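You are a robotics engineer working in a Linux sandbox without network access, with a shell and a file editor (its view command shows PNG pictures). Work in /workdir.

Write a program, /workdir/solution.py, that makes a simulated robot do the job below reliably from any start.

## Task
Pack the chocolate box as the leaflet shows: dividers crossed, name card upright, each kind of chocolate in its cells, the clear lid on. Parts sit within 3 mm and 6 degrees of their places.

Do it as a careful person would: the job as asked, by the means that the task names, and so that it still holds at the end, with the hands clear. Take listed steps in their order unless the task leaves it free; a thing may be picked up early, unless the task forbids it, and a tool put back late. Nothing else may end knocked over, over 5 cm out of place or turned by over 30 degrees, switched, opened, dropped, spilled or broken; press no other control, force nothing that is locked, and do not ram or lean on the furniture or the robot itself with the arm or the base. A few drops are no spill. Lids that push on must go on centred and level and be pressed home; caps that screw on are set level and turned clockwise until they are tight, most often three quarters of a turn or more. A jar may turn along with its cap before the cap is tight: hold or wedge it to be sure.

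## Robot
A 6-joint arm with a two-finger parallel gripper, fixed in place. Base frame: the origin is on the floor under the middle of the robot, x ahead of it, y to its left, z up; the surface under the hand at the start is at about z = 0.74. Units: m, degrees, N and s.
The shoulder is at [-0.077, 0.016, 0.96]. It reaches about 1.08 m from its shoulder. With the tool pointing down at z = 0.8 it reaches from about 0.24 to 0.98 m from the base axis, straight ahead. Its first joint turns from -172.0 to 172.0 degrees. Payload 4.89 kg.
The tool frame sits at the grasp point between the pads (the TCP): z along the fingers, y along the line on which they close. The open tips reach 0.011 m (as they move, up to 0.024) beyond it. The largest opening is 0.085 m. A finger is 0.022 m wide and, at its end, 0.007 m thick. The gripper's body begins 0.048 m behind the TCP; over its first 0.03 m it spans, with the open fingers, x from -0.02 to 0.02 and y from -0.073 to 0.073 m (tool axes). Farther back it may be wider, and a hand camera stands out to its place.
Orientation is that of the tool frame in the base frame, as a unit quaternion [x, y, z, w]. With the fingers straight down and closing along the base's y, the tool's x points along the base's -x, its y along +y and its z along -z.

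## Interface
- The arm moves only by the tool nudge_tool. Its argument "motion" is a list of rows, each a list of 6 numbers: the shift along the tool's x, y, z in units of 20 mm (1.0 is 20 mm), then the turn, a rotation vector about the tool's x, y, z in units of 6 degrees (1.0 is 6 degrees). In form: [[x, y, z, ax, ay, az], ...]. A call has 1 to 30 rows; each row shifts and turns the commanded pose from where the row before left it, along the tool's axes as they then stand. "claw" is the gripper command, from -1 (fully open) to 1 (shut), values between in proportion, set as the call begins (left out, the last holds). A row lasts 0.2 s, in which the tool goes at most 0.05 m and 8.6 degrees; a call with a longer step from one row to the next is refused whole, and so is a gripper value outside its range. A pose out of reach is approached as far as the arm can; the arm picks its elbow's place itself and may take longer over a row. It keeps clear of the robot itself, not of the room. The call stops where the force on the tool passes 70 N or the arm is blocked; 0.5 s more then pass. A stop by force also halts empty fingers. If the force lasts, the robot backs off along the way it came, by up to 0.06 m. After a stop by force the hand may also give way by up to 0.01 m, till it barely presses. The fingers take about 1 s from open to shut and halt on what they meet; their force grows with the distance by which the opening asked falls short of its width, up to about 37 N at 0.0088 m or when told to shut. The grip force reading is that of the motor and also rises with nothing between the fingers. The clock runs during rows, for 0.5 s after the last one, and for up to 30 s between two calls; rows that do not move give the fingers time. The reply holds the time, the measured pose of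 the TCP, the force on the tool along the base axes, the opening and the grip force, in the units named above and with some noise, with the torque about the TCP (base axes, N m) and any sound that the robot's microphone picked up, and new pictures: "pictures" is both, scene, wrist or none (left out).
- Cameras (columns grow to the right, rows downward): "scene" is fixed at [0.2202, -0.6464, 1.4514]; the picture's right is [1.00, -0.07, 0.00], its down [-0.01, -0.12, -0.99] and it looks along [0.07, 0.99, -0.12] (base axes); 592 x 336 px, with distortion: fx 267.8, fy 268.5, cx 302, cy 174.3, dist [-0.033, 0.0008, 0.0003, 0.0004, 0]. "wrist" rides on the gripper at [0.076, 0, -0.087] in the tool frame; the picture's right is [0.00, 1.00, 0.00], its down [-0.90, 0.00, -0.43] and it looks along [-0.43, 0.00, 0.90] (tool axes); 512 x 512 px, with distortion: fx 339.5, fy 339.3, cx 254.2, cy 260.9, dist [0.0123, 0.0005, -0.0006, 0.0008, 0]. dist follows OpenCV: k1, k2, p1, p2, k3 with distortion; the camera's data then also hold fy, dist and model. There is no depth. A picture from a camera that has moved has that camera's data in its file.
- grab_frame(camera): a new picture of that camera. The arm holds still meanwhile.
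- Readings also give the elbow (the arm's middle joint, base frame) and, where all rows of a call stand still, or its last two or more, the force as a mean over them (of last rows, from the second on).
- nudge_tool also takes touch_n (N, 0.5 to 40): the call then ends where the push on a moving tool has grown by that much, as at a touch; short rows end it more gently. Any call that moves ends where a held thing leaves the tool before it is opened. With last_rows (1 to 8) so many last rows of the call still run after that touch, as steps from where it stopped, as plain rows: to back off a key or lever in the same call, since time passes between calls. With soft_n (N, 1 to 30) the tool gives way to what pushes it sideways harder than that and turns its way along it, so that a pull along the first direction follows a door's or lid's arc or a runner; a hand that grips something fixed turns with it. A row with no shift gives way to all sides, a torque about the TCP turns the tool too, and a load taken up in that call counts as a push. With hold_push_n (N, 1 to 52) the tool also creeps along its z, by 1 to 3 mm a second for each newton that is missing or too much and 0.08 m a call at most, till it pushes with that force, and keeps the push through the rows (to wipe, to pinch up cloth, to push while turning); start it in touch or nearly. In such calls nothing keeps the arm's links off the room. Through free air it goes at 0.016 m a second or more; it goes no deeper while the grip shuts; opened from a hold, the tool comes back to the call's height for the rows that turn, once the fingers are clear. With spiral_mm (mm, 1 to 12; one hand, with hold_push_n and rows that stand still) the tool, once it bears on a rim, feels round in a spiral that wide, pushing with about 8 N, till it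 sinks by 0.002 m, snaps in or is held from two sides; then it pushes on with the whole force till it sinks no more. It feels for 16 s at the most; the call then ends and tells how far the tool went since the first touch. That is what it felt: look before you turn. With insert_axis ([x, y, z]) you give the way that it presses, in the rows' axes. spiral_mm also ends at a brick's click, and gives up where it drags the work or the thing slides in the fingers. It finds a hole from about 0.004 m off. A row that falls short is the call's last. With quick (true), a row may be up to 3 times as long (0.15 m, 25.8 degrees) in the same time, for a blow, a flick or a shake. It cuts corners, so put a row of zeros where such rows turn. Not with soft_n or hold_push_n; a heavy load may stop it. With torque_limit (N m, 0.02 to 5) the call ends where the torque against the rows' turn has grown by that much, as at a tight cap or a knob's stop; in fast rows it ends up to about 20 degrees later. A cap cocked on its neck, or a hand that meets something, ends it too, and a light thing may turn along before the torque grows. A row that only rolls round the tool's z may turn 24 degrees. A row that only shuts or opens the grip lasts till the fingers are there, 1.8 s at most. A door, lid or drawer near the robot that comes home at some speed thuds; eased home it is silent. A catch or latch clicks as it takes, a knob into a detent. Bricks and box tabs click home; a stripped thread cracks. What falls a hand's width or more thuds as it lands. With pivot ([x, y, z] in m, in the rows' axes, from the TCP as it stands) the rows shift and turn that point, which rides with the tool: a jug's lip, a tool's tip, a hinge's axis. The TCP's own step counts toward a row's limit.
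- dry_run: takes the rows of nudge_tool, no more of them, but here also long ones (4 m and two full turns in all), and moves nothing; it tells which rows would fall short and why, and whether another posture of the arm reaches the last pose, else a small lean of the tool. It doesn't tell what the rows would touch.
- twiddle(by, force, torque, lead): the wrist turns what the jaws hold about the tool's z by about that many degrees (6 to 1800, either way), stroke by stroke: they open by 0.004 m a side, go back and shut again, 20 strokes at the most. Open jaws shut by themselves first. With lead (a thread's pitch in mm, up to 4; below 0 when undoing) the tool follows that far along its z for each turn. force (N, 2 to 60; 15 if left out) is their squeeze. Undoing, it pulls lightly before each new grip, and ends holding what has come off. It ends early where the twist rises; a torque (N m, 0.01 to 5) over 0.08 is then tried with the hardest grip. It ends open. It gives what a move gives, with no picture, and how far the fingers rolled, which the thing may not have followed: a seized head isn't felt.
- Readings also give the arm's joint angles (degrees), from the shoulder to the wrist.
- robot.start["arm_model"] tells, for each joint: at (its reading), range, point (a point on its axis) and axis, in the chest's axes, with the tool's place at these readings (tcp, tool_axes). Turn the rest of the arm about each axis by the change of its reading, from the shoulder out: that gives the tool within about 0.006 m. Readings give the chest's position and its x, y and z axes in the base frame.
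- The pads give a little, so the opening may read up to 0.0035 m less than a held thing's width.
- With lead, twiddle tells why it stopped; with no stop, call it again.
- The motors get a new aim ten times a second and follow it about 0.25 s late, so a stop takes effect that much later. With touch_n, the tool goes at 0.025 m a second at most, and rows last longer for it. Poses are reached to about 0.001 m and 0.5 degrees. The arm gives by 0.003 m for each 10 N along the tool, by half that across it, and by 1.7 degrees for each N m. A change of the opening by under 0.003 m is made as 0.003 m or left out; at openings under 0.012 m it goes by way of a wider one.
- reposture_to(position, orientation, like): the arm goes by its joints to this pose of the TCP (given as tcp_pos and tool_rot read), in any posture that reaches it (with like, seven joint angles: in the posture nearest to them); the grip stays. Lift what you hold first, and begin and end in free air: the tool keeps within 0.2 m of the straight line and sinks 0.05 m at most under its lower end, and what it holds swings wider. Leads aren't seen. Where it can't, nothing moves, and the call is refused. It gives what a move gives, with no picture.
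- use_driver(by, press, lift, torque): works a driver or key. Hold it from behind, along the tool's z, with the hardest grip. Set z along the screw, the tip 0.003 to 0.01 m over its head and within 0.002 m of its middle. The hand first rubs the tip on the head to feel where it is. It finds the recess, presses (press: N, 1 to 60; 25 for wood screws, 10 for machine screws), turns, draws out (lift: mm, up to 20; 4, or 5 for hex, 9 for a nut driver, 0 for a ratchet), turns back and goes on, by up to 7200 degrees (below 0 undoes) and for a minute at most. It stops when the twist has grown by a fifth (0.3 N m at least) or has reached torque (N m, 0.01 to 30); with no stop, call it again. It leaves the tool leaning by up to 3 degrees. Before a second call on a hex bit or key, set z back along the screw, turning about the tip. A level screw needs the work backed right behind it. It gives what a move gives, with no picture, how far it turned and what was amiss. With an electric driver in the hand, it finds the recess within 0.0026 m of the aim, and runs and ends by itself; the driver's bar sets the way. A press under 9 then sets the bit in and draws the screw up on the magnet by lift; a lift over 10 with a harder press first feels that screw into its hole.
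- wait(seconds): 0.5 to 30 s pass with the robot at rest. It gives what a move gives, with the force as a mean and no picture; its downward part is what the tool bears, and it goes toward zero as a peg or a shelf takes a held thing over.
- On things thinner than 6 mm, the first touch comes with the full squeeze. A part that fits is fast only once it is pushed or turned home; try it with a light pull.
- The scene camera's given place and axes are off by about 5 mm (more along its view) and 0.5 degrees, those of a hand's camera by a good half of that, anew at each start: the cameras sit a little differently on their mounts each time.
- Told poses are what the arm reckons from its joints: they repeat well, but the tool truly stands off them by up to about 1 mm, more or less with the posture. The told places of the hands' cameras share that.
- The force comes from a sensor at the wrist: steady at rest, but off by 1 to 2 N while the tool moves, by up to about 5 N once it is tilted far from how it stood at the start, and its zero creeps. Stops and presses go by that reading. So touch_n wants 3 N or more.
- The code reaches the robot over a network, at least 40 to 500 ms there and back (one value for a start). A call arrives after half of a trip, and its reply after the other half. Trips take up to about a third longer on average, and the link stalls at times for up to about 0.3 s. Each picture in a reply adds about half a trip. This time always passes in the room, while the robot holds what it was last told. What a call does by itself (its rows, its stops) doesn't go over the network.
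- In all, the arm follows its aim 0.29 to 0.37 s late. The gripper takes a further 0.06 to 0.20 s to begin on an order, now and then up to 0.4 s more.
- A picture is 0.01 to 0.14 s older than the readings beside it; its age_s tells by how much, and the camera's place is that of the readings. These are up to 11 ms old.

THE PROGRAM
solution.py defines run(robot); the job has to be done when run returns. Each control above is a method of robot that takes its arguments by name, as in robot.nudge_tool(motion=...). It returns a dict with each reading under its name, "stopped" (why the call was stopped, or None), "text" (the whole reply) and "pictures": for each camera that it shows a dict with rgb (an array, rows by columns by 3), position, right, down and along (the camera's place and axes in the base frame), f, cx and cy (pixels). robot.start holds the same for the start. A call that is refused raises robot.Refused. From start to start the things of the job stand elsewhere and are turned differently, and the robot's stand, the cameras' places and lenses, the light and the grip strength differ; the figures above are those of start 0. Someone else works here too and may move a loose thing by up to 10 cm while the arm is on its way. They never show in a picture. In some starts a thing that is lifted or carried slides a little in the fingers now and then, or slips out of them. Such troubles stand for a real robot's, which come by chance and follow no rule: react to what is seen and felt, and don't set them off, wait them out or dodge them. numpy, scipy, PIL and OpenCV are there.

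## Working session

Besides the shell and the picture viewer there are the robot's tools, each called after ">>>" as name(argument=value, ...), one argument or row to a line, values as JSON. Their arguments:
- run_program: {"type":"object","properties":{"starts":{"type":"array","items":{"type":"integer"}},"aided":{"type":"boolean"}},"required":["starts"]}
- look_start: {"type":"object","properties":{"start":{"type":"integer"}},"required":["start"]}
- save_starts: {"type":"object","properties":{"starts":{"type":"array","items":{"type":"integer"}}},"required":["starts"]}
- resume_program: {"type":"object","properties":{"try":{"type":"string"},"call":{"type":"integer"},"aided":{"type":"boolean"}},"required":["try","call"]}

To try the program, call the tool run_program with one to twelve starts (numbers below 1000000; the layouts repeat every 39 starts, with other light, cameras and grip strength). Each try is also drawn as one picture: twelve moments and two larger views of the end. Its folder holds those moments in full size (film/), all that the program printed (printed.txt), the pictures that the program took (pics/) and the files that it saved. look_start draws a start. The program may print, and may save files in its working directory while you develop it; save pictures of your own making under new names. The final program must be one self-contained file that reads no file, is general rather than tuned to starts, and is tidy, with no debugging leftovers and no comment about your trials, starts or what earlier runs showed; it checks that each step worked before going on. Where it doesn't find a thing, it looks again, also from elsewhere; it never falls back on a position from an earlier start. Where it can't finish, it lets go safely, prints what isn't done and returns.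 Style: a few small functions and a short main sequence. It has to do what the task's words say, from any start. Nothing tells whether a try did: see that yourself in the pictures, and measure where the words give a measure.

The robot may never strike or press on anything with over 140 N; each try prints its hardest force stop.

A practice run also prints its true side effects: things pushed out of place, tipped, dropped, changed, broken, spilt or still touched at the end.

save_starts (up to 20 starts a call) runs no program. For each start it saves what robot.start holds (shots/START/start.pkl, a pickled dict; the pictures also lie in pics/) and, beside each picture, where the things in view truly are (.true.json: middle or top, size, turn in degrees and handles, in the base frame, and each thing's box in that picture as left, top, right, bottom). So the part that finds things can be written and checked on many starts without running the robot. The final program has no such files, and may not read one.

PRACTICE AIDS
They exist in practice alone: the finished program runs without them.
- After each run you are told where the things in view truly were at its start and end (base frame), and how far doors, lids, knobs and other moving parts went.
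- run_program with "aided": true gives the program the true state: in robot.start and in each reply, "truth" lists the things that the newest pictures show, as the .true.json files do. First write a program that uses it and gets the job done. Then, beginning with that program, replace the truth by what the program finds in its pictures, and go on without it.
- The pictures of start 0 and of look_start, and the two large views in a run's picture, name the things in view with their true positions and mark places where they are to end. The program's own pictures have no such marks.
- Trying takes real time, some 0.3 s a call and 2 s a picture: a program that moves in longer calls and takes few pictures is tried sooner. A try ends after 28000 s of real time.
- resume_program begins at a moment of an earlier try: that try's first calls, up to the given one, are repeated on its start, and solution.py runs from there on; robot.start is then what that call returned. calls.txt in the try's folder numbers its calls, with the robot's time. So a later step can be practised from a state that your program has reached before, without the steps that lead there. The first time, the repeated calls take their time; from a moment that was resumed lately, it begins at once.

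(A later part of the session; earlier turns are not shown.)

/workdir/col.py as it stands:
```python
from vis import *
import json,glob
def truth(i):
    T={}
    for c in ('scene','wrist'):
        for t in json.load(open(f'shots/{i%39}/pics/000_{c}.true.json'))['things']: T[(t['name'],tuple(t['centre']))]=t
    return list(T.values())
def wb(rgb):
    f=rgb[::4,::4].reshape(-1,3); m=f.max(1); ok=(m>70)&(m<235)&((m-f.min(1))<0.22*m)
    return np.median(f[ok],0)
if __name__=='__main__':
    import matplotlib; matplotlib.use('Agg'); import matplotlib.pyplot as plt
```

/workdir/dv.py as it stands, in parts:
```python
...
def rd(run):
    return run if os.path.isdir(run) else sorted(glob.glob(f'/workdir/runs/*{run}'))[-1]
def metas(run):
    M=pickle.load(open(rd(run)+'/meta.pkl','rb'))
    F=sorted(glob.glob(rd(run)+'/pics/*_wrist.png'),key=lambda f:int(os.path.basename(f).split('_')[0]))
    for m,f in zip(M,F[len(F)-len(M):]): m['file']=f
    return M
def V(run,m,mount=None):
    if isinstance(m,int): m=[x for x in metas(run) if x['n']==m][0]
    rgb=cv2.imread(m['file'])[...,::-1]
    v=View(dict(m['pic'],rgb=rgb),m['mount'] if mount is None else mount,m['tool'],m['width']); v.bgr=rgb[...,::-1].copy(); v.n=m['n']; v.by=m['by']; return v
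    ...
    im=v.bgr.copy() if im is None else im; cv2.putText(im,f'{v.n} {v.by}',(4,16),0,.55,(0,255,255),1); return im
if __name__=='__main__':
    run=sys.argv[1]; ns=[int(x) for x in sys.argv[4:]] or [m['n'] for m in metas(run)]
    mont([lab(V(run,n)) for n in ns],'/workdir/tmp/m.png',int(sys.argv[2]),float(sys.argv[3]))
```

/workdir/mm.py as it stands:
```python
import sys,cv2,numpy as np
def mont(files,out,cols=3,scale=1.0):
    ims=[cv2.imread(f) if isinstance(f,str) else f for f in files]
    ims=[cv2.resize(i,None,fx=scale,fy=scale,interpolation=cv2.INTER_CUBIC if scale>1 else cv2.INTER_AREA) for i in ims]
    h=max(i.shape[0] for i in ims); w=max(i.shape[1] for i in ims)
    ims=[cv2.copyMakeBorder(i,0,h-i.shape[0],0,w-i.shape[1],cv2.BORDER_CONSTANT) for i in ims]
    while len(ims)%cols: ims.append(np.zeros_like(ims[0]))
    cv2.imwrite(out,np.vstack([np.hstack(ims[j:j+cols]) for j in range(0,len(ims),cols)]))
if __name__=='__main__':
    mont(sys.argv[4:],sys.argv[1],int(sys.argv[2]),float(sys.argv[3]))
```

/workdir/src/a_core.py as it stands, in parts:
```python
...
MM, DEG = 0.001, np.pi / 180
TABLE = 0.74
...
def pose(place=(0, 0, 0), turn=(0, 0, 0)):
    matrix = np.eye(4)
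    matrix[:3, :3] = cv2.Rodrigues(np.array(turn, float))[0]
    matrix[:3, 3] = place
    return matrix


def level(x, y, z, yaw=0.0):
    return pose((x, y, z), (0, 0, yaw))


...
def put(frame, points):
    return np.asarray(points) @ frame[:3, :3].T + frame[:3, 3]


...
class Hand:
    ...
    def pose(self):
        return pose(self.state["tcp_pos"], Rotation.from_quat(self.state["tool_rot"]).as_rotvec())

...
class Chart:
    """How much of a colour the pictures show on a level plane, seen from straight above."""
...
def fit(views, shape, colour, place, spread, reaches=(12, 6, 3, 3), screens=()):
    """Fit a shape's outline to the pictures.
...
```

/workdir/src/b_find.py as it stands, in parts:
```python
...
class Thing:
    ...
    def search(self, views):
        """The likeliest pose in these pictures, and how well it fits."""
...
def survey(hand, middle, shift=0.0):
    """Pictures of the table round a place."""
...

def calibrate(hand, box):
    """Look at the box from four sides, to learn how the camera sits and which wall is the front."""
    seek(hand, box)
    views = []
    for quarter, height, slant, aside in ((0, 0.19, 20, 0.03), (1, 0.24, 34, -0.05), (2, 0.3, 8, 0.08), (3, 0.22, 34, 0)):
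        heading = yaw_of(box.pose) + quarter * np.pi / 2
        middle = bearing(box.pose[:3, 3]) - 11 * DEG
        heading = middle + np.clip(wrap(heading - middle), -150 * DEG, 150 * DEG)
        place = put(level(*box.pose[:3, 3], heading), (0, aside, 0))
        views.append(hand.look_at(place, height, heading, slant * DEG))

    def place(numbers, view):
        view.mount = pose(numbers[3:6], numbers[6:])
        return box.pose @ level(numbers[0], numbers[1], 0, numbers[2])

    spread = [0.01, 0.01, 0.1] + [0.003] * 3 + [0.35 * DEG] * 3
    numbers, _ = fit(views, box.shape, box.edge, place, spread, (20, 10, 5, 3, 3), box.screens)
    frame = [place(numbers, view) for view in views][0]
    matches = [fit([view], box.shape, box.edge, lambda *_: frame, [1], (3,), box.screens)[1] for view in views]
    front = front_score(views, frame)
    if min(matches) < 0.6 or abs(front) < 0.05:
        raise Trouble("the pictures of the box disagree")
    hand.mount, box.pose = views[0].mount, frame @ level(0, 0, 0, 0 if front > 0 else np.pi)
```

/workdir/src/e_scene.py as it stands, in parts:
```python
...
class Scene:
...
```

>>> run_program(
  starts=[100,101,102,103,104,105,106,107,108,109,110,111],
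)

```text
start 100: the program ran to its end; ended at 432 s after 226 calls; force stops 0; side effects: none; picture: runs/016_start100/film.png
truly, at the start (base frame, m): chocolate box middle [0.225, 0.538, 0.751], turned -9.0 degrees; long divider middle [0.0, 0.539, 0.756], turned -9.0 degrees; long divider middle [0.005, 0.571, 0.756], turned -9.0 degrees; short divider middle [0.01, 0.603, 0.756], turned -9.0 degrees; short divider middle [0.015, 0.634, 0.756], turned -9.0 degrees; short divider middle [0.02, 0.666, 0.756], turned -9.0 degrees; name card middle [0.025, 0.698, 0.764], turned -9.0 degrees; dark chocolate middle [0.552, 0.797, 0.754], turned 34.0 degrees; dark chocolate middle [0.178, 0.723, 0.754], turned -175.0 degrees; dark chocolate middle [0.422, 0.83, 0.754], turned 168.0 degrees; dark chocolate middle [0.52, 0.449, 0.754], turned 88.0 degrees; milk chocolate middle [0.601, 0.666, 0.761], turned 98.0 degrees; milk chocolate middle [0.39, 0.51, 0.751], turned 178.0 degrees; milk chocolate middle [0.535, 0.603, 0.761], turned 171.0 degrees; milk chocolate middle [0.321, 0.685, 0.751], turned 125.0 degrees; pink chocolate middle [0.608, 0.802, 0.752], turned -98.0 degrees
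truly, at the end (base frame, m): chocolate box middle [0.228, 0.539, 0.751], turned -9.0 degrees; long divider middle [0.23, 0.555, 0.753], turned 171.0 degrees; long divider middle [0.007, 0.577, 0.754], turned -9.0 degrees; short divider middle [0.01, 0.602, 0.756], turned -9.0 degrees; short divider middle [0.015, 0.634, 0.756], turned -9.0 degrees; short divider middle [0.02, 0.665, 0.756], turned -9.0 degrees; name card middle [0.025, 0.697, 0.764], turned -9.0 degrees; dark chocolate middle [0.552, 0.797, 0.754], turned 34.0 degrees; dark chocolate middle [0.178, 0.723, 0.754], turned -175.0 degrees; dark chocolate middle [0.422, 0.83, 0.754], turned 168.0 degrees; dark chocolate middle [0.52, 0.449, 0.754], turned 88.0 degrees; milk chocolate middle [0.601, 0.666, 0.761], turned 98.0 degrees; milk chocolate middle [0.39, 0.51, 0.751], turned 178.0 degrees; milk chocolate middle [0.535, 0.603, 0.761], turned 171.0 degrees; milk chocolate middle [0.321, 0.685, 0.751], turned 125.0 degrees; pink chocolate middle [0.608, 0.802, 0.752], turned -98.0 degrees
Trying again: the long divider does not go into its slots
Trying again: the long divider does not go into its slots
Trying again: the long divider is not in its slot
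Trying again: the long divider is not in its slot
Trying again: the long divider is not in its slot
Trying again: the long divider is not in its slot
Trying again: the long divider is not in its slot
Not done: long divider, short divider, short divider, short divider, name card, dark chocolate, white chocolate, milk chocolate, pink chocolate, milk chocolate, dark chocolate, dark chocolate, milk chocolate, pink chocolate, milk chocolate, white chocolate, dark chocolate, lid

start 101: the program ran to its end; ended at 1006 s after 517 calls; force stops 0; side effects: none; picture: runs/016_start101/film.png
truly, at the start (base frame, m): chocolate box middle [0.309, 0.666, 0.751], turned -2.0 degrees; long divider middle [0.128, 0.585, 0.756], turned 28.0 degrees; long divider middle [0.113, 0.613, 0.756], turned 28.0 degrees; short divider middle [0.098, 0.642, 0.756], turned 28.0 degrees; short divider middle [0.084, 0.67, 0.756], turned 28.0 degrees; short divider middle [0.069, 0.698, 0.756], turned 28.0 degrees; name card middle [0.054, 0.727, 0.764], turned 28.0 degrees; dark chocolate middle [0.69, 0.762, 0.754], turned -144.0 degrees; dark chocolate middle [0.408, 0.538, 0.754], turned -47.0 degrees; dark chocolate middle [0.627, 0.831, 0.754], turned 69.0 degrees; dark chocolate middle [0.514, 0.439, 0.754], turned 166.0 degrees; milk chocolate middle [0.319, 0.508, 0.751], turned 113.0 degrees; milk chocolate middle [0.47, 0.854, 0.751], turned 174.0 degrees; milk chocolate middle [0.621, 0.5, 0.751], turned -133.0 degrees; milk chocolate middle [0.458, 0.469, 0.751], turned -48.0 degrees; pink chocolate middle [0.743, 0.676, 0.752], turned -53.0 degrees
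truly, at the end (base frame, m): chocolate box middle [0.309, 0.665, 0.751], turned -2.0 degrees; long divider middle [0.31, 0.682, 0.753], turned -2.0 degrees; long divider middle [0.308, 0.642, 0.753], turned -2.0 degrees; short divider middle [0.309, 0.662, 0.753], turned 88.0 degrees; short divider middle [0.269, 0.663, 0.753], turned 88.0 degrees; short divider middle [0.349, 0.66, 0.753], turned 88.0 degrees; name card middle [0.311, 0.727, 0.761], turned -2.0 degrees; dark chocolate middle [0.249, 0.703, 0.759], turned -116.0 degrees; dark chocolate middle [0.329, 0.661, 0.759], turned -95.0 degrees; dark chocolate middle [0.288, 0.662, 0.759], turned 114.0 degrees; dark chocolate middle [0.367, 0.619, 0.759], turned -137.0 degrees; milk chocolate middle [0.248, 0.663, 0.756], turned 178.0 degrees; milk chocolate middle [0.287, 0.622, 0.756], turned 178.0 degrees; milk chocolate middle [0.33, 0.701, 0.756], turned -92.0 degrees; milk chocolate middle [0.368, 0.66, 0.756], turned -2.0 degrees; pink chocolate middle [0.246, 0.622, 0.757], turned -23.0 degrees
Trying again: no milk chocolate is where one seemed to be
The box is packed.

start 102: the program ran to its end; ended at 943 s after 506 calls; force stops 1, the hardest at 70 N; side effects: none; picture: runs/016_start102/film.png
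truly, at the start (base frame, m): chocolate box middle [0.414, 0.604, 0.751], turned -4.0 degrees; long divider middle [0.167, 0.529, 0.756], turned -22.0 degrees; long divider middle [0.179, 0.558, 0.756], turned -22.0 degrees; short divider middle [0.191, 0.588, 0.756], turned -22.0 degrees; short divider middle [0.203, 0.618, 0.756], turned -22.0 degrees; short divider middle [0.214, 0.648, 0.756], turned -22.0 degrees; name card middle [0.226, 0.677, 0.764], turned -22.0 degrees; dark chocolate middle [0.347, 0.45, 0.754], turned 55.0 degrees; dark chocolate middle [0.511, 0.521, 0.753], turned -89.0 degrees; dark chocolate middle [0.807, 0.695, 0.754], turned 99.0 degrees; dark chocolate middle [0.406, 0.45, 0.754], turned -77.0 degrees; milk chocolate middle [0.592, 0.459, 0.751], turned -97.0 degrees; milk chocolate middle [0.776, 0.482, 0.751], turned 179.0 degrees; milk chocolate middle [0.7, 0.562, 0.761], turned 94.0 degrees; milk chocolate middle [0.552, 0.734, 0.751], turned -172.0 degrees; pink chocolate middle [0.569, 0.597, 0.762], turned -119.0 degrees
truly, at the end (base frame, m): chocolate box middle [0.415, 0.605, 0.751], turned -4.0 degrees; long divider middle [0.416, 0.621, 0.753], turned -4.0 degrees; long divider middle [0.413, 0.581, 0.753], turned -4.0 degrees; short divider middle [0.415, 0.601, 0.753], turned 86.0 degrees; short divider middle [0.375, 0.604, 0.753], turned 86.0 degrees; short divider middle [0.455, 0.598, 0.753], turned 86.0 degrees; name card middle [0.419, 0.666, 0.761], turned -4.0 degrees; dark chocolate middle [0.395, 0.602, 0.759], turned 95.0 degrees; dark chocolate middle [0.511, 0.521, 0.753], turned -89.0 degrees; dark chocolate middle [0.356, 0.644, 0.759], turned 139.0 degrees; dark chocolate middle [0.435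, 0.598, 0.759], turned -123.0 degrees; milk chocolate middle [0.391, 0.562, 0.756], turned -4.0 degrees; milk chocolate middle [0.354, 0.604, 0.756], turned -94.0 degrees; milk chocolate middle [0.475, 0.596, 0.756], turned 175.0 degrees; milk chocolate middle [0.437, 0.639, 0.756], turned 176.0 degrees; pink chocolate middle [0.352, 0.565, 0.757], turned -108.0 degrees
Trying again: no dark chocolate is where one seemed to be
Trying again: stopped in row 15: the force on the tool passed its limit at 70 N (the readings are from after the stop); the commanded pose is now the measured one
Trying again: no dark chocolate is where one seemed to be
Trying again: no dark chocolate is where one seemed to be
Trying again: no dark chocolate is where one seemed to be
Trying again: no dark chocolate is where one seemed to be
Not done: dark chocolate, lid

start 103: the program ran to its end; ended at 823 s after 436 calls; force stops 0; side effects: none; picture: runs/016_start103/film.png
truly, at the start (base frame, m): chocolate box middle [0.539, 0.504, 0.751], turned -37.0 degrees; long divider middle [0.323, 0.599, 0.756], turned -28.0 degrees; long divider middle [0.338, 0.628, 0.756], turned -28.0 degrees; short divider middle [0.353, 0.656, 0.756], turned -28.0 degrees; short divider middle [0.368, 0.684, 0.756], turned -28.0 degrees; short divider middle [0.383, 0.712, 0.756], turned -28.0 degrees; name card middle [0.398, 0.74, 0.764], turned -28.0 degrees; dark chocolate middle [0.537, 0.226, 0.754], turned -108.0 degrees; dark chocolate middle [0.607, 0.283, 0.754], turned -168.0 degrees; dark chocolate middle [0.73, 0.246, 0.764], turned -140.0 degrees; dark chocolate middle [0.522, 0.313, 0.754], turned 6.0 degrees; milk chocolate middle [0.882, 0.286, 0.751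], turned 10.0 degrees; milk chocolate middle [0.358, 0.457, 0.751], turned -106.0 degrees; milk chocolate middle [0.772, 0.511, 0.751], turned -124.0 degrees; milk chocolate middle [0.447, 0.384, 0.751], turned -43.0 degrees; pink chocolate middle [0.809, 0.452, 0.752], turned -95.0 degrees
truly, at the end (base frame, m): chocolate box middle [0.539, 0.504, 0.751], turned -36.0 degrees; long divider middle [0.549, 0.517, 0.753], turned -36.0 degrees; long divider middle [0.525, 0.485, 0.753], turned -36.0 degrees; short divider middle [0.536, 0.501, 0.753], turned 54.0 degrees; short divider middle [0.505, 0.525, 0.753], turned 54.0 degrees; short divider middle [0.569, 0.477, 0.753], turned 53.0 degrees; name card middle [0.576, 0.554, 0.761], turned -36.0 degrees; dark chocolate middle [0.537, 0.226, 0.754], turned -108.0 degrees; dark chocolate middle [0.512, 0.568, 0.759], turned -146.0 degrees; dark chocolate middle [0.522, 0.313, 0.754], turned 6.0 degrees; milk chocolate middle [0.359, 0.458, 0.751], turned -106.0 degrees; milk chocolate middle [0.448, 0.383, 0.751], turned -42.0 degrees; pink chocolate middle [0.809, 0.452, 0.752], turned -95.0 degrees; white chocolate middle [0.545, 0.545, 0.755], turned -171.0 degrees; clear lid middle [0.66, 0.652, 0.767], turned -54.0 degrees; marble slab middle [0.707, 0.354, 0.745], turned -45.0 degrees
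NOT IN CELL white chocolate [-0.02   0.036]
Trying again: the box is hard to see
Trying again: the box is hard to see
Trying again: the box is hard to see
Trying again: the box is hard to see
Trying again: the box is hard to see
Trying again: the box is hard to see
Not done: milk chocolate, pink chocolate, milk chocolate, dark chocolate, dark chocolate, milk chocolate, pink chocolate, milk chocolate, white chocolate, dark chocolate, lid

start 104: the program ran to its end; ended at 1114 s after 560 calls; force stops 5, the hardest at 88 N; side effects: none; picture: runs/016_start104/film.png
truly, at the start (base frame, m): chocolate box middle [0.424, 0.596, 0.751], turned 4.0 degrees; long divider middle [0.15, 0.63, 0.756], turned -24.0 degrees; long divider middle [0.163, 0.659, 0.756], turned -24.0 degrees; short divider middle [0.176, 0.688, 0.756], turned -24.0 degrees; short divider middle [0.189, 0.717, 0.756], turned -24.0 degrees; short divider middle [0.202, 0.747, 0.756], turned -24.0 degrees; name card middle [0.215, 0.776, 0.764], turned -24.0 degrees; dark chocolate middle [0.428, 0.368, 0.754], turned 154.0 degrees; dark chocolate middle [0.457, 0.422, 0.754], turned -54.0 degrees; dark chocolate middle [0.768, 0.487, 0.754], turned -23.0 degrees; dark chocolate middle [0.58, 0.747, 0.754], turned 135.0 degrees; milk chocolate middle [0.256, 0.557, 0.751], turned 64.0 degrees; milk chocolate middle [0.75, 0.556, 0.761], turned 59.0 degrees; milk chocolate middle [0.625, 0.701, 0.751], turned -118.0 degrees; milk chocolate middle [0.571, 0.413, 0.751], turned -39.0 degrees; pink chocolate middle [0.683, 0.453, 0.752], turned 64.0 degrees
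truly, at the end (base frame, m): chocolate box middle [0.423, 0.595, 0.751], turned 5.0 degrees; long divider middle [0.422, 0.612, 0.753], turned -176.0 degrees; long divider middle [0.425, 0.572, 0.753], turned -175.0 degrees; short divider middle [0.424, 0.592, 0.753], turned -85.0 degrees; short divider middle [0.384, 0.589, 0.753], turned -85.0 degrees; short divider middle [0.464, 0.595, 0.753], turned -85.0 degrees; name card middle [0.418, 0.657, 0.761], turned 4.0 degrees; dark chocolate middle [0.424, 0.365, 0.754], turned 150.0 degrees; dark chocolate middle [0.401, 0.589, 0.759], turned 12.0 degrees; dark chocolate middle [0.36, 0.626, 0.759], turned 26.0 degrees; dark chocolate middle [0.443, 0.593, 0.759], turned 82.0 degrees; milk chocolate middle [0.439, 0.633, 0.756], turned 94.0 degrees; milk chocolate middle [0.484, 0.596, 0.756], turned 5.0 degrees; milk chocolate middle [0.407, 0.55, 0.756], turned -86.0 degrees; milk chocolate middle [0.363, 0.587, 0.756], turned 3.0 degrees; pink chocolate middle [0.479, 0.636, 0.757], turned 129.0 degrees
Trying again: no milk chocolate is where one seemed to be
Trying again: stopped in row 2: the force on the tool passed its limit at 88 N (the readings are from after the stop); the commanded pose is now the measured one
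Trying again: stopped in row 2: the force on the tool passed its limit at 80 N (the readings are from after the stop); the commanded pose is now the measured one
Trying again: no white chocolate is where one seemed to be
Trying again: it slipped out of the fingers
Trying again: stopped in row 23: the force on the tool passed its limit at 70 N (the readings are from after the stop); the commanded pose is now the measured one
Trying again: stopped in row 2: the force on the tool passed its limit at 70 N (the readings are from after the stop); the commanded pose is now the measured one
Trying again: no dark chocolate is where one seemed to be
Trying again: no dark chocolate is where one seemed to be
Trying again: stopped in row 15: the force on the tool passed its limit at 70 N (the readings are from after the stop); the commanded pose is now the measured one
Not done: dark chocolate, lid

start 105: the program ran to its end; ended at 1144 s after 522 calls; force stops 0; side effects: none; picture: runs/016_start105/film.png
truly, at the start (base frame, m): chocolate box middle [0.294, 0.571, 0.751], turned 179.0 degrees; long divider middle [0.071, 0.435, 0.756], turned -2.0 degrees; long divider middle [0.072, 0.467, 0.756], turned -2.0 degrees; short divider middle [0.073, 0.499, 0.756], turned -2.0 degrees; short divider middle [0.074, 0.531, 0.756], turned -2.0 degrees; short divider middle [0.075, 0.563, 0.756], turned -2.0 degrees; name card middle [0.076, 0.595, 0.764], turned -2.0 degrees; dark chocolate middle [0.356, 0.376, 0.754], turned -16.0 degrees; dark chocolate middle [0.589, 0.623, 0.764], turned -161.0 degrees; dark chocolate middle [0.558, 0.52, 0.764], turned 73.0 degrees; dark chocolate middle [0.73, 0.726, 0.754], turned 22.0 degrees; milk chocolate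 middle [0.23, 0.445, 0.751], turned -13.0 degrees; milk chocolate middle [0.675, 0.482, 0.751], turned -69.0 degrees; milk chocolate middle [0.733, 0.641, 0.751], turned -158.0 degrees; milk chocolate middle [0.732, 0.549, 0.751], turned -97.0 degrees; pink chocolate middle [0.664, 0.714, 0.752], turned -68.0 degrees
truly, at the end (base frame, m): chocolate box middle [0.295, 0.569, 0.751], turned -180.0 degrees; long divider middle [0.296, 0.553, 0.753], turned 0.0 degrees; long divider middle [0.296, 0.593, 0.753], turned 0.0 degrees; short divider middle [0.296, 0.573, 0.753], turned 90.0 degrees; short divider middle [0.336, 0.574, 0.753], turned 90.0 degrees; short divider middle [0.256, 0.574, 0.753], turned 90.0 degrees; name card middle [0.296, 0.507, 0.761], turned -180.0 degrees; dark chocolate middle [0.235, 0.613, 0.759], turned -45.0 degrees; dark chocolate middle [0.355, 0.534, 0.759], turned -132.0 degrees; dark chocolate middle [0.276, 0.573, 0.759], turned 45.0 degrees; dark chocolate middle [0.314, 0.573, 0.759], turned 18.0 degrees; milk chocolate middle [0.355, 0.574, 0.756], turned -1.0 degrees; milk chocolate middle [0.275, 0.534, 0.756], turned -1.0 degrees; milk chocolate middle [0.235, 0.574, 0.756], turned -90.0 degrees; milk chocolate middle [0.315, 0.613, 0.756], turned 0.0 degrees; pink chocolate middle [0.355, 0.613, 0.757], turned -57.0 degrees
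Trying again: the milk chocolate has moved
Trying again: no milk chocolate is where one seemed to be
Trying again: no milk chocolate is where one seemed to be
NOT IN CELL white chocolate [ 0.02  -0.044]
The box is packed.

start 106: the program crashed; ended at 1122 s after 595 calls; force stops 0; side effects: none; picture: runs/016_start106/film.png
truly, at the start (base frame, m): chocolate box middle [0.425, 0.611, 0.751], turned 4.0 degrees; long divider middle [0.196, 0.486, 0.756], turned -13.0 degrees; long divider middle [0.203, 0.517, 0.756], turned -13.0 degrees; short divider middle [0.211, 0.548, 0.756], turned -13.0 degrees; short divider middle [0.218, 0.579, 0.756], turned -13.0 degrees; short divider middle [0.226, 0.61, 0.756], turned -13.0 degrees; name card middle [0.233, 0.641, 0.764], turned -13.0 degrees; dark chocolate middle [0.665, 0.594, 0.764], turned -70.0 degrees; dark chocolate middle [0.753, 0.524, 0.764], turned -28.0 degrees; dark chocolate middle [0.464, 0.361, 0.754], turned -39.0 degrees; dark chocolate middle [0.543, 0.734, 0.754], turned -147.0 degrees; milk chocolate middle [0.561, 0.66, 0.761], turned 76.0 degrees; milk chocolate middle [0.652, 0.701, 0.755], turned -16.0 degrees; milk chocolate middle [0.839, 0.609, 0.751], turned 160.0 degrees; milk chocolate middle [0.84, 0.668, 0.751], turned -164.0 degrees; pink chocolate middle [0.495, 0.444, 0.752], turned 98.0 degrees
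truly, at the end (base frame, m): chocolate box middle [0.425, 0.611, 0.751], turned 5.0 degrees; long divider middle [0.424, 0.627, 0.753], turned 5.0 degrees; long divider middle [0.428, 0.587, 0.753], turned 5.0 degrees; short divider middle [0.426, 0.607, 0.753], turned 94.0 degrees; short divider middle [0.386, 0.604, 0.753], turned 95.0 degrees; short divider middle [0.466, 0.611, 0.753], turned 95.0 degrees; name card middle [0.421, 0.672, 0.761], turned 5.0 degrees; dark chocolate middle [0.444, 0.608, 0.759], turned -94.0 degrees; dark chocolate middle [0.362, 0.641, 0.759], turned 19.0 degrees; dark chocolate middle [0.489, 0.572, 0.759], turned -61.0 degrees; dark chocolate middle [0.405, 0.605, 0.759], turned -95.0 degrees; milk chocolate middle [0.442, 0.648, 0.756], turned 94.0 degrees; milk chocolate middle [0.366, 0.601, 0.756], turned 5.0 degrees; milk chocolate middle [0.485, 0.611, 0.756], turned 95.0 degrees; milk chocolate middle [0.409, 0.566, 0.756], turned -175.0 degrees; pink chocolate middle [0.482, 0.651, 0.757], turned 159.0 degrees
Trying again: the box is hard to see
The box is packed.
Traceback (most recent call last):
  File "solution.py", line 1259, in run
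    (globals().get('TEST') or _run)(_Robot(robot))
    ~~~~~~~~~~~~~~~~~~~~~~~~~~~~~~~^^^^^^^^^^^^^^^
  File "solution.py", line 1211, in run
    seek(hand, scene.box)
    ~~~~^^^^^^^^^^^^^^^^^
  File "solution.py", line 1249, in g
    try: out = f(*a, **k)
               ~^^^^^^^^^
  File "solution.py", line 597, in seek
    return view if height < 0.3 and thing.moved < 0.02 else close_view(hand, thing)
                                                            ~~~~~~~~~~^^^^^^^^^^^^^
  File "solution.py", line 588, in close_view
    raise Trouble(f"the {thing.name} is not where it seemed to be")
<run_path>.Trouble: the box is not where it seemed to be

start 107: the program crashed; ended at 1156 s after 540 calls; force stops 0; side effects: none; picture: runs/016_start107/film.png
truly, at the start (base frame, m): chocolate box middle [0.325, 0.595, 0.751], turned 96.0 degrees; long divider middle [0.138, 0.46, 0.756], turned 8.0 degrees; long divider middle [0.134, 0.492, 0.756], turned 8.0 degrees; short divider middle [0.129, 0.523, 0.756], turned 8.0 degrees; short divider middle [0.124, 0.555, 0.756], turned 8.0 degrees; short divider middle [0.12, 0.587, 0.756], turned 8.0 degrees; name card middle [0.115, 0.618, 0.764], turned 8.0 degrees; dark chocolate middle [0.517, 0.824, 0.754], turned 33.0 degrees; dark chocolate middle [0.536, 0.571, 0.764], turned -129.0 degrees; dark chocolate middle [0.445, 0.498, 0.754], turned -51.0 degrees; dark chocolate middle [0.713, 0.496, 0.754], turned 87.0 degrees; milk chocolate middle [0.665, 0.616, 0.761], turned -36.0 degrees; milk chocolate middle [0.486, 0.771, 0.751], turned -179.0 degrees; milk chocolate middle [0.364, 0.438, 0.751], turned -160.0 degrees; milk chocolate middle [0.615, 0.759, 0.751], turned -7.0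 degrees; pink chocolate middle [0.64, 0.568, 0.762], turned 6.0 degrees
truly, at the end (base frame, m): chocolate box middle [0.326, 0.596, 0.751], turned 96.0 degrees; long divider middle [0.31, 0.594, 0.753], turned 96.0 degrees; long divider middle [0.35, 0.599, 0.753], turned 97.0 degrees; short divider middle [0.33, 0.596, 0.753], turned 6.0 degrees; short divider middle [0.334, 0.557, 0.753], turned 6.0 degrees; short divider middle [0.325, 0.636, 0.753], turned 6.0 degrees; name card middle [0.264, 0.589, 0.761], turned 96.0 degrees; dark chocolate middle [0.332, 0.576, 0.759], turned -21.0 degrees; dark chocolate middle [0.363, 0.66, 0.759], turned -75.0 degrees; dark chocolate middle [0.297, 0.532, 0.759], turned -77.0 degrees; dark chocolate middle [0.328, 0.615, 0.759], turned 152.0 degrees; milk chocolate middle [0.324, 0.655, 0.756], turned 7.0 degrees; milk chocolate middle [0.337, 0.537, 0.756], turned 96.0 degrees; milk chocolate middle [0.287, 0.611, 0.756], turned -174.0 degrees; milk chocolate middle [0.371, 0.581, 0.756], turned -84.0 degrees; pink chocolate middle [0.376, 0.54, 0.757], turned 64.0 degrees
Trying again: no dark chocolate is where one seemed to be
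NOT IN CELL white chocolate [ 0.02  -0.044]
The box is packed.
Traceback (most recent call last):
  File "solution.py", line 1259, in run
    (globals().get('TEST') or _run)(_Robot(robot))
    ~~~~~~~~~~~~~~~~~~~~~~~~~~~~~~~^^^^^^^^^^^^^^^
  File "solution.py", line 1211, in run
    seek(hand, scene.box)
    ~~~~^^^^^^^^^^^^^^^^^
  File "solution.py", line 1249, in g
    try: out = f(*a, **k)
               ~^^^^^^^^^
  File "solution.py", line 597, in seek
    return view if height < 0.3 and thing.moved < 0.02 else close_view(hand, thing)
                                                            ~~~~~~~~~~^^^^^^^^^^^^^
  File "solution.py", line 588, in close_view
    raise Trouble(f"the {thing.name} is not where it seemed to be")
<run_path>.Trouble: the box is not where it seemed to be

start 108: the program ran to its end; ended at 914 s after 460 calls; force stops 0; side effects: choc sweet8 on the floor; picture: runs/016_start108/film.png
truly, at the start (base frame, m): chocolate box middle [0.42, 0.604, 0.751], turned 0.0 degrees; long divider middle [0.195, 0.425, 0.756], turned -4.0 degrees; long divider middle [0.197, 0.457, 0.756], turned -4.0 degrees; short divider middle [0.199, 0.489, 0.756], turned -4.0 degrees; short divider middle [0.201, 0.52, 0.756], turned -4.0 degrees; short divider middle [0.203, 0.552, 0.756], turned -4.0 degrees; name card middle [0.205, 0.584, 0.764], turned -4.0 degrees; dark chocolate middle [0.676, 0.461, 0.754], turned -55.0 degrees; dark chocolate middle [0.429, 0.402, 0.754], turned -14.0 degrees; dark chocolate middle [0.577, 0.404, 0.754], turned 89.0 degrees; dark chocolate middle [0.83, 0.501, 0.754], turned 9.0 degrees; milk chocolate middle [0.282, 0.673, 0.751], turned 108.0 degrees; milk chocolate middle [0.489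, 0.488, 0.751], turned 85.0 degrees; milk chocolate middle [0.736, 0.616, 0.761], turned -89.0 degrees; milk chocolate middle [0.78, 0.734, 0.751], turned 147.0 degrees; pink chocolate middle [0.347, 0.462, 0.752], turned 130.0 degrees
truly, at the end (base frame, m): chocolate box middle [0.42, 0.603, 0.751], turned 0.0 degrees; long divider middle [0.42, 0.619, 0.753], turned 0.0 degrees; long divider middle [0.42, 0.579, 0.753], turned 0.0 degrees; short divider middle [0.42, 0.6, 0.753], turned 90.0 degrees; short divider middle [0.38, 0.6, 0.753], turned 90.0 degrees; short divider middle [0.461, 0.6, 0.753], turned 90.0 degrees; name card middle [0.421, 0.665, 0.761], turned 0.0 degrees; dark chocolate middle [0.4, 0.599, 0.759], turned 7.0 degrees; dark chocolate middle [0.44, 0.6, 0.759], turned -45.0 degrees; dark chocolate middle [0.359, 0.64, 0.759], turned 53.0 degrees; milk chocolate middle [0.44, 0.639, 0.756], turned 180.0 degrees; milk chocolate middle [0.36, 0.599, 0.756], turned 91.0 degrees; milk chocolate middle [0.48, 0.6, 0.756], turned -91.0 degrees; pink chocolate middle [0.48, 0.639, 0.757], turned 172.0 degrees; pink chocolate middle [0.36, 0.56, 0.757], turned 108.0 degrees; white chocolate middle [0.399, 0.639, 0.755], turned 64.0 degrees
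Trying again: the name card is not in its slot
NOT IN CELL white chocolate [-0.02   0.036]
Trying again: no milk chocolate is where one seemed to be
Trying again: no milk chocolate is where one seemed to be
Trying again: no milk chocolate is where one seemed to be
Trying again: no milk chocolate is where one seemed to be
Trying again: no milk chocolate is where one seemed to be
Trying again: no milk chocolate is where one seemed to be
Trying again: no milk chocolate is where one seemed to be
Not done: milk chocolate, white chocolate, dark chocolate, lid

start 109: the program ran to its end; ended at 1091 s after 530 calls; force stops 0; side effects: none; picture: runs/016_start109/film.png
truly, at the start (base frame, m): chocolate box middle [0.432, 0.608, 0.751], turned 1.0 degrees; long divider middle [0.178, 0.584, 0.756], turned -23.0 degrees; long divider middle [0.19, 0.614, 0.756], turned -23.0 degrees; short divider middle [0.203, 0.643, 0.756], turned -23.0 degrees; short divider middle [0.215, 0.673, 0.756], turned -23.0 degrees; short divider middle [0.227, 0.702, 0.756], turned -23.0 degrees; name card middle [0.24, 0.732, 0.764], turned -23.0 degrees; dark chocolate middle [0.566, 0.783, 0.754], turned 149.0 degrees; dark chocolate middle [0.463, 0.407, 0.754], turned 44.0 degrees; dark chocolate middle [0.662, 0.318, 0.754], turned 68.0 degrees; dark chocolate middle [0.552, 0.387, 0.754], turned -113.0 degrees; milk chocolate middle [0.811, 0.61, 0.751], turned 139.0 degrees; milk chocolate middle [0.538, 0.46, 0.751], turned -94.0 degrees; milk chocolate middle [0.806, 0.737, 0.751], turned 148.0 degrees; milk chocolate middle [0.701, 0.736, 0.751], turned -133.0 degrees; pink chocolate middle [0.456, 0.481, 0.752], turned 114.0 degrees
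truly, at the end (base frame, m): chocolate box middle [0.432, 0.608, 0.751], turned 1.0 degrees; long divider middle [0.433, 0.624, 0.753], turned 1.0 degrees; long divider middle [0.433, 0.584, 0.753], turned 1.0 degrees; short divider middle [0.433, 0.604, 0.753], turned 91.0 degrees; short divider middle [0.393, 0.603, 0.753], turned 90.0 degrees; short divider middle [0.473, 0.605, 0.753], turned 91.0 degrees; name card middle [0.432, 0.67, 0.761], turned 1.0 degrees; dark chocolate middle [0.452, 0.604, 0.759], turned 101.0 degrees; dark chocolate middle [0.493, 0.564, 0.759], turned 12.0 degrees; dark chocolate middle [0.412, 0.603, 0.759], turned 143.0 degrees; dark chocolate middle [0.371, 0.643, 0.759], turned -67.0 degrees; milk chocolate middle [0.491, 0.605, 0.756], turned 90.0 degrees; milk chocolate middle [0.453, 0.644, 0.756], turned -90.0 degrees; milk chocolate middle [0.414, 0.564, 0.756], turned 180.0 degrees; milk chocolate middle [0.372, 0.603, 0.756], turned -90.0 degrees; pink chocolate middle [0.373, 0.563, 0.757], turned 128.0 degrees
NOT IN CELL white chocolate [-0.02   0.036]
Trying again: no milk chocolate is where one seemed to be
Trying again: no milk chocolate is where one seemed to be
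Trying again: no milk chocolate is where one seemed to be
The box is packed.

start 110: the program ran to its end; ended at 1062 s after 493 calls; force stops 0; side effects: none; picture: runs/016_start110/film.png
truly, at the start (base frame, m): chocolate box middle [0.282, 0.599, 0.751], turned -3.0 degrees; long divider middle [0.093, 0.462, 0.756], turned 15.0 degrees; long divider middle [0.085, 0.493, 0.756], turned 15.0 degrees; short divider middle [0.076, 0.524, 0.756], turned 15.0 degrees; short divider middle [0.068, 0.555, 0.756], turned 15.0 degrees; short divider middle [0.06, 0.586, 0.756], turned 15.0 degrees; name card middle [0.052, 0.617, 0.764], turned 15.0 degrees; dark chocolate middle [0.516, 0.744, 0.754], turned 125.0 degrees; dark chocolate middle [0.368, 0.753, 0.754], turned -139.0 degrees; dark chocolate middle [0.62, 0.743, 0.754], turned -107.0 degrees; dark chocolate middle [0.277, 0.475, 0.754], turned -69.0 degrees; milk chocolate middle [0.665, 0.496, 0.751], turned 68.0 degrees; milk chocolate middle [0.454, 0.737, 0.751], turned -68.0 degrees; milk chocolate middle [0.402, 0.455, 0.751], turned 2.0 degrees; milk chocolate middle [0.451, 0.382, 0.751], turned -34.0 degrees; pink chocolate middle [0.453, 0.551, 0.762], turned 28.0 degrees
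truly, at the end (base frame, m): chocolate box middle [0.283, 0.6, 0.751], turned -3.0 degrees; long divider middle [0.283, 0.617, 0.753], turned -3.0 degrees; long divider middle [0.281, 0.577, 0.753], turned -3.0 degrees; short divider middle [0.282, 0.597, 0.753], turned 88.0 degrees; short divider middle [0.242, 0.599, 0.753], turned 87.0 degrees; short divider middle [0.322, 0.595, 0.753], turned 88.0 degrees; name card middle [0.285, 0.662, 0.761], turned -3.0 degrees; dark chocolate middle [0.224, 0.639, 0.759], turned 136.0 degrees; dark chocolate middle [0.302, 0.595, 0.759], turned 159.0 degrees; dark chocolate middle [0.263, 0.597, 0.759], turned -66.0 degrees; dark chocolate middle [0.339, 0.554, 0.759], turned -118.0 degrees; milk chocolate middle [0.343, 0.594, 0.756], turned 87.0 degrees; milk chocolate middle [0.261, 0.557, 0.756], turned -93.0 degrees; milk chocolate middle [0.222, 0.598, 0.756], turned 87.0 degrees; milk chocolate middle [0.305, 0.635, 0.756], turned -2.0 degrees; pink chocolate middle [0.344, 0.633, 0.757], turned 71.0 degrees
The box is packed.

start 111: the program ran to its end; ended at 867 s after 454 calls; force stops 4, the hardest at 80 N; side effects: none; picture: runs/016_start111/film.png
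truly, at the start (base frame, m): chocolate box middle [0.32, 0.616, 0.751], turned 0.0 degrees; long divider middle [0.121, 0.548, 0.756], turned 25.0 degrees; long divider middle [0.108, 0.577, 0.756], turned 25.0 degrees; short divider middle [0.094, 0.606, 0.756], turned 25.0 degrees; short divider middle [0.081, 0.635, 0.756], turned 25.0 degrees; short divider middle [0.068, 0.664, 0.756], turned 25.0 degrees; name card middle [0.054, 0.693, 0.764], turned 25.0 degrees; dark chocolate middle [0.628, 0.745, 0.754], turned 133.0 degrees; dark chocolate middle [0.547, 0.745, 0.754], turned 165.0 degrees; dark chocolate middle [0.569, 0.717, 0.753], turned 1.0 degrees; dark chocolate middle [0.417, 0.468, 0.754], turned 81.0 degrees; milk chocolate middle [0.361, 0.418, 0.751], turned 120.0 degrees; milk chocolate middle [0.6, 0.499, 0.755], turned -156.0 degrees; milk chocolate middle [0.579, 0.548, 0.761], turned 169.0 degrees; milk chocolate middle [0.581, 0.378, 0.751], turned -145.0 degrees; pink chocolate middle [0.22, 0.475, 0.752], turned 68.0 degrees
truly, at the end (base frame, m): chocolate box middle [0.319, 0.616, 0.751], turned 0.0 degrees; long divider middle [0.319, 0.633, 0.753], turned 0.0 degrees; long divider middle [0.32, 0.593, 0.753], turned 0.0 degrees; short divider middle [0.319, 0.613, 0.753], turned 90.0 degrees; short divider middle [0.279, 0.612, 0.753], turned 90.0 degrees; short divider middle [0.359, 0.613, 0.753], turned 90.0 degrees; name card middle [0.32, 0.679, 0.761], turned 0.0 degrees; dark chocolate middle [0.26, 0.653, 0.759], turned 162.0 degrees; dark chocolate middle [0.34, 0.612, 0.759], turned 62.0 degrees; dark chocolate middle [0.299, 0.613, 0.759], turned 127.0 degrees; milk chocolate middle [0.259, 0.613, 0.756],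 turned -180.0 degrees; milk chocolate middle [0.585, 0.388, 0.751], turned -74.0 degrees; milk chocolate middle [0.379, 0.613, 0.756], turned -180.0 degrees; milk chocolate middle [0.339, 0.653, 0.756], turned -91.0 degrees; pink chocolate middle [0.38, 0.652, 0.757], turned 99.0 degrees; pink chocolate middle [0.259, 0.572, 0.757], turned -164.0 degrees
Trying again: it slipped out of the fingers
Trying again: stopped in row 16: the force on the tool passed its limit at 80 N (the readings are from after the stop); the commanded pose is now the measured one
Trying again: stopped in row 3: the force on the tool passed its limit at 70 N (the readings are from after the stop); the commanded pose is now the measured one
Trying again: no milk chocolate is where one seemed to be
Trying again: stopped in row 15: the force on the tool passed its limit at 70 N (the readings are from after the stop); the commanded pose is now the measured one
Trying again: stopped in row 2: the force on the tool passed its limit at 70 N (the readings are from after the stop); the commanded pose is now the measured one
Trying again: no milk chocolate is where one seemed to be
Not done: milk chocolate, white chocolate, dark chocolate, lid
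```

```bash
cd /workdir; cat > lg.sh <<'E'
#!/bin/bash
# lg.sh RUN pattern before after
grep -v "claw\|^ fit(" runs/*$1/dev.txt | grep -B${3:-6} -A${4:-2} -- "$2" | cut -c1-${5:-230}
E
chmod +x lg.sh; for s in 102 104 111; do echo == $s; ./lg.sh 016_start$s "#.*passed its" 4 0 170; done
```

```text
== 102
 pack_chocolate TROUBLE no dark chocolate is where one seemed to be
 free_hand(.) -> None [0.0s]
  look #475 by look_at t=876.5
  look #477 by look_at t=880.5
   #478 nudge_tool {} tcp [0.0112, 0.9546, 0.8709] F [-3.6, -3.3, 3.0] w 0.0837 g 0.1 STOP stopped in row 15: the force on the tool passed its limit at 70 N (the readings
== 104
  look #428 by look_at t=841.3
 inspect TROUBLE no milk chocolate is where one seemed to be
 pack_chocolate TROUBLE no milk chocolate is where one seemed to be
 free_hand(.) -> None [0.0s]
   #431 nudge_tool {} tcp [0.202, 0.9709, 0.8597] F [-1.1, -18.0, 5.9] w 0.0813 g 0.0 STOP stopped in row 2: the force on the tool passed its limit at 88 N (the readings 
 inspect TROUBLE stopped in row 2: the force on the tool passed its limit at 88 N (the readings are from after the stop); the commanded pose is now the measured one
 pack_chocolate TROUBLE stopped in row 2: the force on the tool passed its limit at 88 N (the readings are from after the stop); the commanded pose is now the measured on
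 free_hand(.) -> None [0.0s]
   #435 nudge_tool {} tcp [0.2016, 0.9701, 0.8611] F [-4.2, -10.6, 5.3] w 0.0816 g 0.0 STOP stopped in row 2: the force on the tool passed its limit at 80 N (the readings
--
   #532 nudge_tool {} tcp [0.4278, 0.3683, 0.8076] F [0.1, 0.4, -0.9] w 0.0 g 15.0 STOP stopped in row 4: the held thing left the tool; the commanded pose is now the meas
 pick_chocolate TROUBLE it slipped out of the fingers
 pack_chocolate TROUBLE it slipped out of the fingers
 free_hand(.) -> None [0.0s]
   #536 nudge_tool {} tcp [0.1643, 0.9675, 0.8626] F [-5.0, -6.2, 6.1] w 0.0826 g 0.1 STOP stopped in row 23: the force on the tool passed its limit at 70 N (the readings
 inspect TROUBLE stopped in row 23: the force on the tool passed its limit at 70 N (the readings are from after the stop); the commanded pose is now the measured one
 pack_chocolate TROUBLE stopped in row 23: the force on the tool passed its limit at 70 N (the readings are from after the stop); the commanded pose is now the measured o
 free_hand(.) -> None [0.0s]
   #540 nudge_tool {} tcp [0.1675, 0.9688, 0.8613] F [-4.9, -7.9, 5.2] w 0.0819 g 0.0 STOP stopped in row 2: the force on the tool passed its limit at 70 N (the readings 
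--
  look #552 by look_at t=1097.4
 inspect TROUBLE no dark chocolate is where one seemed to be
 pack_chocolate TROUBLE no dark chocolate is where one seemed to be
 free_hand(.) -> None [0.0s]
   #554 nudge_tool {} tcp [0.1598, 0.9738, 0.887] F [-2.6, -3.7, 4.1] w 0.0835 g 0.0 STOP stopped in row 15: the force on the tool passed its limit at 70 N (the readings 
== 111
  look #412 by look_at t=770.7
 seek(., box [319.0, 616.1, 740.0] yaw 0.16 tilt 0.0) -> . [0.1s]
CELL pink chocolate [-0.3, -0.3] 0.8
 pack_chocolate(., ., pink chocolate, [-60.0, -44.0, 5.0] yaw 0.00 tilt 0.0) -> None [3.7s]
   #413 nudge_tool {} tcp [0.1878, 0.9759, 0.8816] F [-3.7, -5.5, 6.2] w 0.0828 g 0.0 STOP stopped in row 16: the force on the tool passed its limit at 80 N (the readings
 inspect TROUBLE stopped in row 16: the force on the tool passed its limit at 80 N (the readings are from after the stop); the commanded pose is now the measured one
 pack_chocolate TROUBLE stopped in row 16: the force on the tool passed its limit at 80 N (the readings are from after the stop); the commanded pose is now the measured o
 free_hand(.) -> None [0.0s]
   #417 nudge_tool {} tcp [0.1924, 0.9737, 0.8776] F [-4.3, -4.8, 5.0] w 0.0828 g 0.1 STOP stopped in row 3: the force on the tool passed its limit at 70 N (the readings 
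--
  look #424 by look_at t=795.0
 inspect TROUBLE no milk chocolate is where one seemed to be
 pack_chocolate TROUBLE no milk chocolate is where one seemed to be
 free_hand(.) -> None [0.0s]
   #426 nudge_tool {} tcp [0.1901, 0.9702, 0.8778] F [-1.2, -3.2, 2.9] w 0.0828 g 0.1 STOP stopped in row 15: the force on the tool passed its limit at 70 N (the readings
 inspect TROUBLE stopped in row 15: the force on the tool passed its limit at 70 N (the readings are from after the stop); the commanded pose is now the measured one
 pack_chocolate TROUBLE stopped in row 15: the force on the tool passed its limit at 70 N (the readings are from after the stop); the commanded pose is now the measured o
 free_hand(.) -> None [0.0s]
   #430 nudge_tool {} tcp [0.1931, 0.9695, 0.874] F [-4.1, -5.7, 6.0] w 0.0828 g 0.1 STOP stopped in row 2: the force on the tool passed its limit at 70 N (the readings a
```

```bash
cd /workdir && cat > sv.py <<'E'
from dv import *
import re
def survey_of(run,k=0):
    M=metas(run); S=[m for m in M if m['by']=='survey'][6*k:6*k+6]
    l=[l for l in open(rd(run)+'/dev.txt') if l.startswith(' calibrate(')][-1]
    g=re.search(r'box \[([-\d.]+), ([-\d.]+), [-\d.]+\] yaw ([-\d.]+)',l)
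    sc=Scene(); sc.box.pose=level(float(g.group(1))*MM,float(g.group(2))*MM,TABLE,float(g.group(3))*DEG)
    views=[V(run,m) for m in S]
    return sc,views
def ortho(views,middle,span,cell=.002):
    ch=[Chart(views,lambda r,y,l,i=i:[l-r-y,l-r,l][i],middle,span,cell) for i in range(3)]
    return np.uint8(np.clip(np.exp(np.stack([c.share for c in ch],-1))*128,0,255)).copy(),ch[0]
def do_survey(sc,views):
    class H:
        def grip(s,w): pass
    g=sc.survey.__func__.__globals__; old=g['survey']; g['survey']=lambda *a:views
    try: sc.survey(H())
    finally: g['survey']=old
def show(sc,views):
    im,ch=ortho(views,np.r_[sc.box.pose[:2,3]+(.08,.05),TABLE+.017],.5)
    im=im[::-1].copy()
    px=lambda p:(int((p[0]-ch.corner[0])/ch.cell),len(im)-1-int((p[1]-ch.corner[1])/ch.cell))
    for s in sc.loose:
        cv2.circle(im,px(s.place),10,(0,255,0),1); cv2.putText(im,f'{s.kind.name[0]}{int(s.score*100)}',tuple(np.add(px(s.place),(9,-6))),0,.4,(255,255,0),1)
    for t in (sc.lid,sc.rack,sc.box): cv2.drawMarker(im,px(t.pose[:3,3]),(0,255,255))
    cv2.line(im,*[px(put(inv(sc.front),(x,0,0))) for x in(-.6,.6)],(0,0,255))
    return im
if __name__=='__main__':
    ims=[]
    for run in sys.argv[1:]:
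        sc,views=survey_of(run); do_survey(sc,views); im=show(sc,views); cv2.putText(im,run,(4,16),0,.55,(0,255,255),1); ims.append(im)
    mont(ims,'tmp/m.png',3,1)
E
python sv.py 016_start102 016_start104 016_start111 016_start108 016_start109 016_start105
```

```text
(no output)
```

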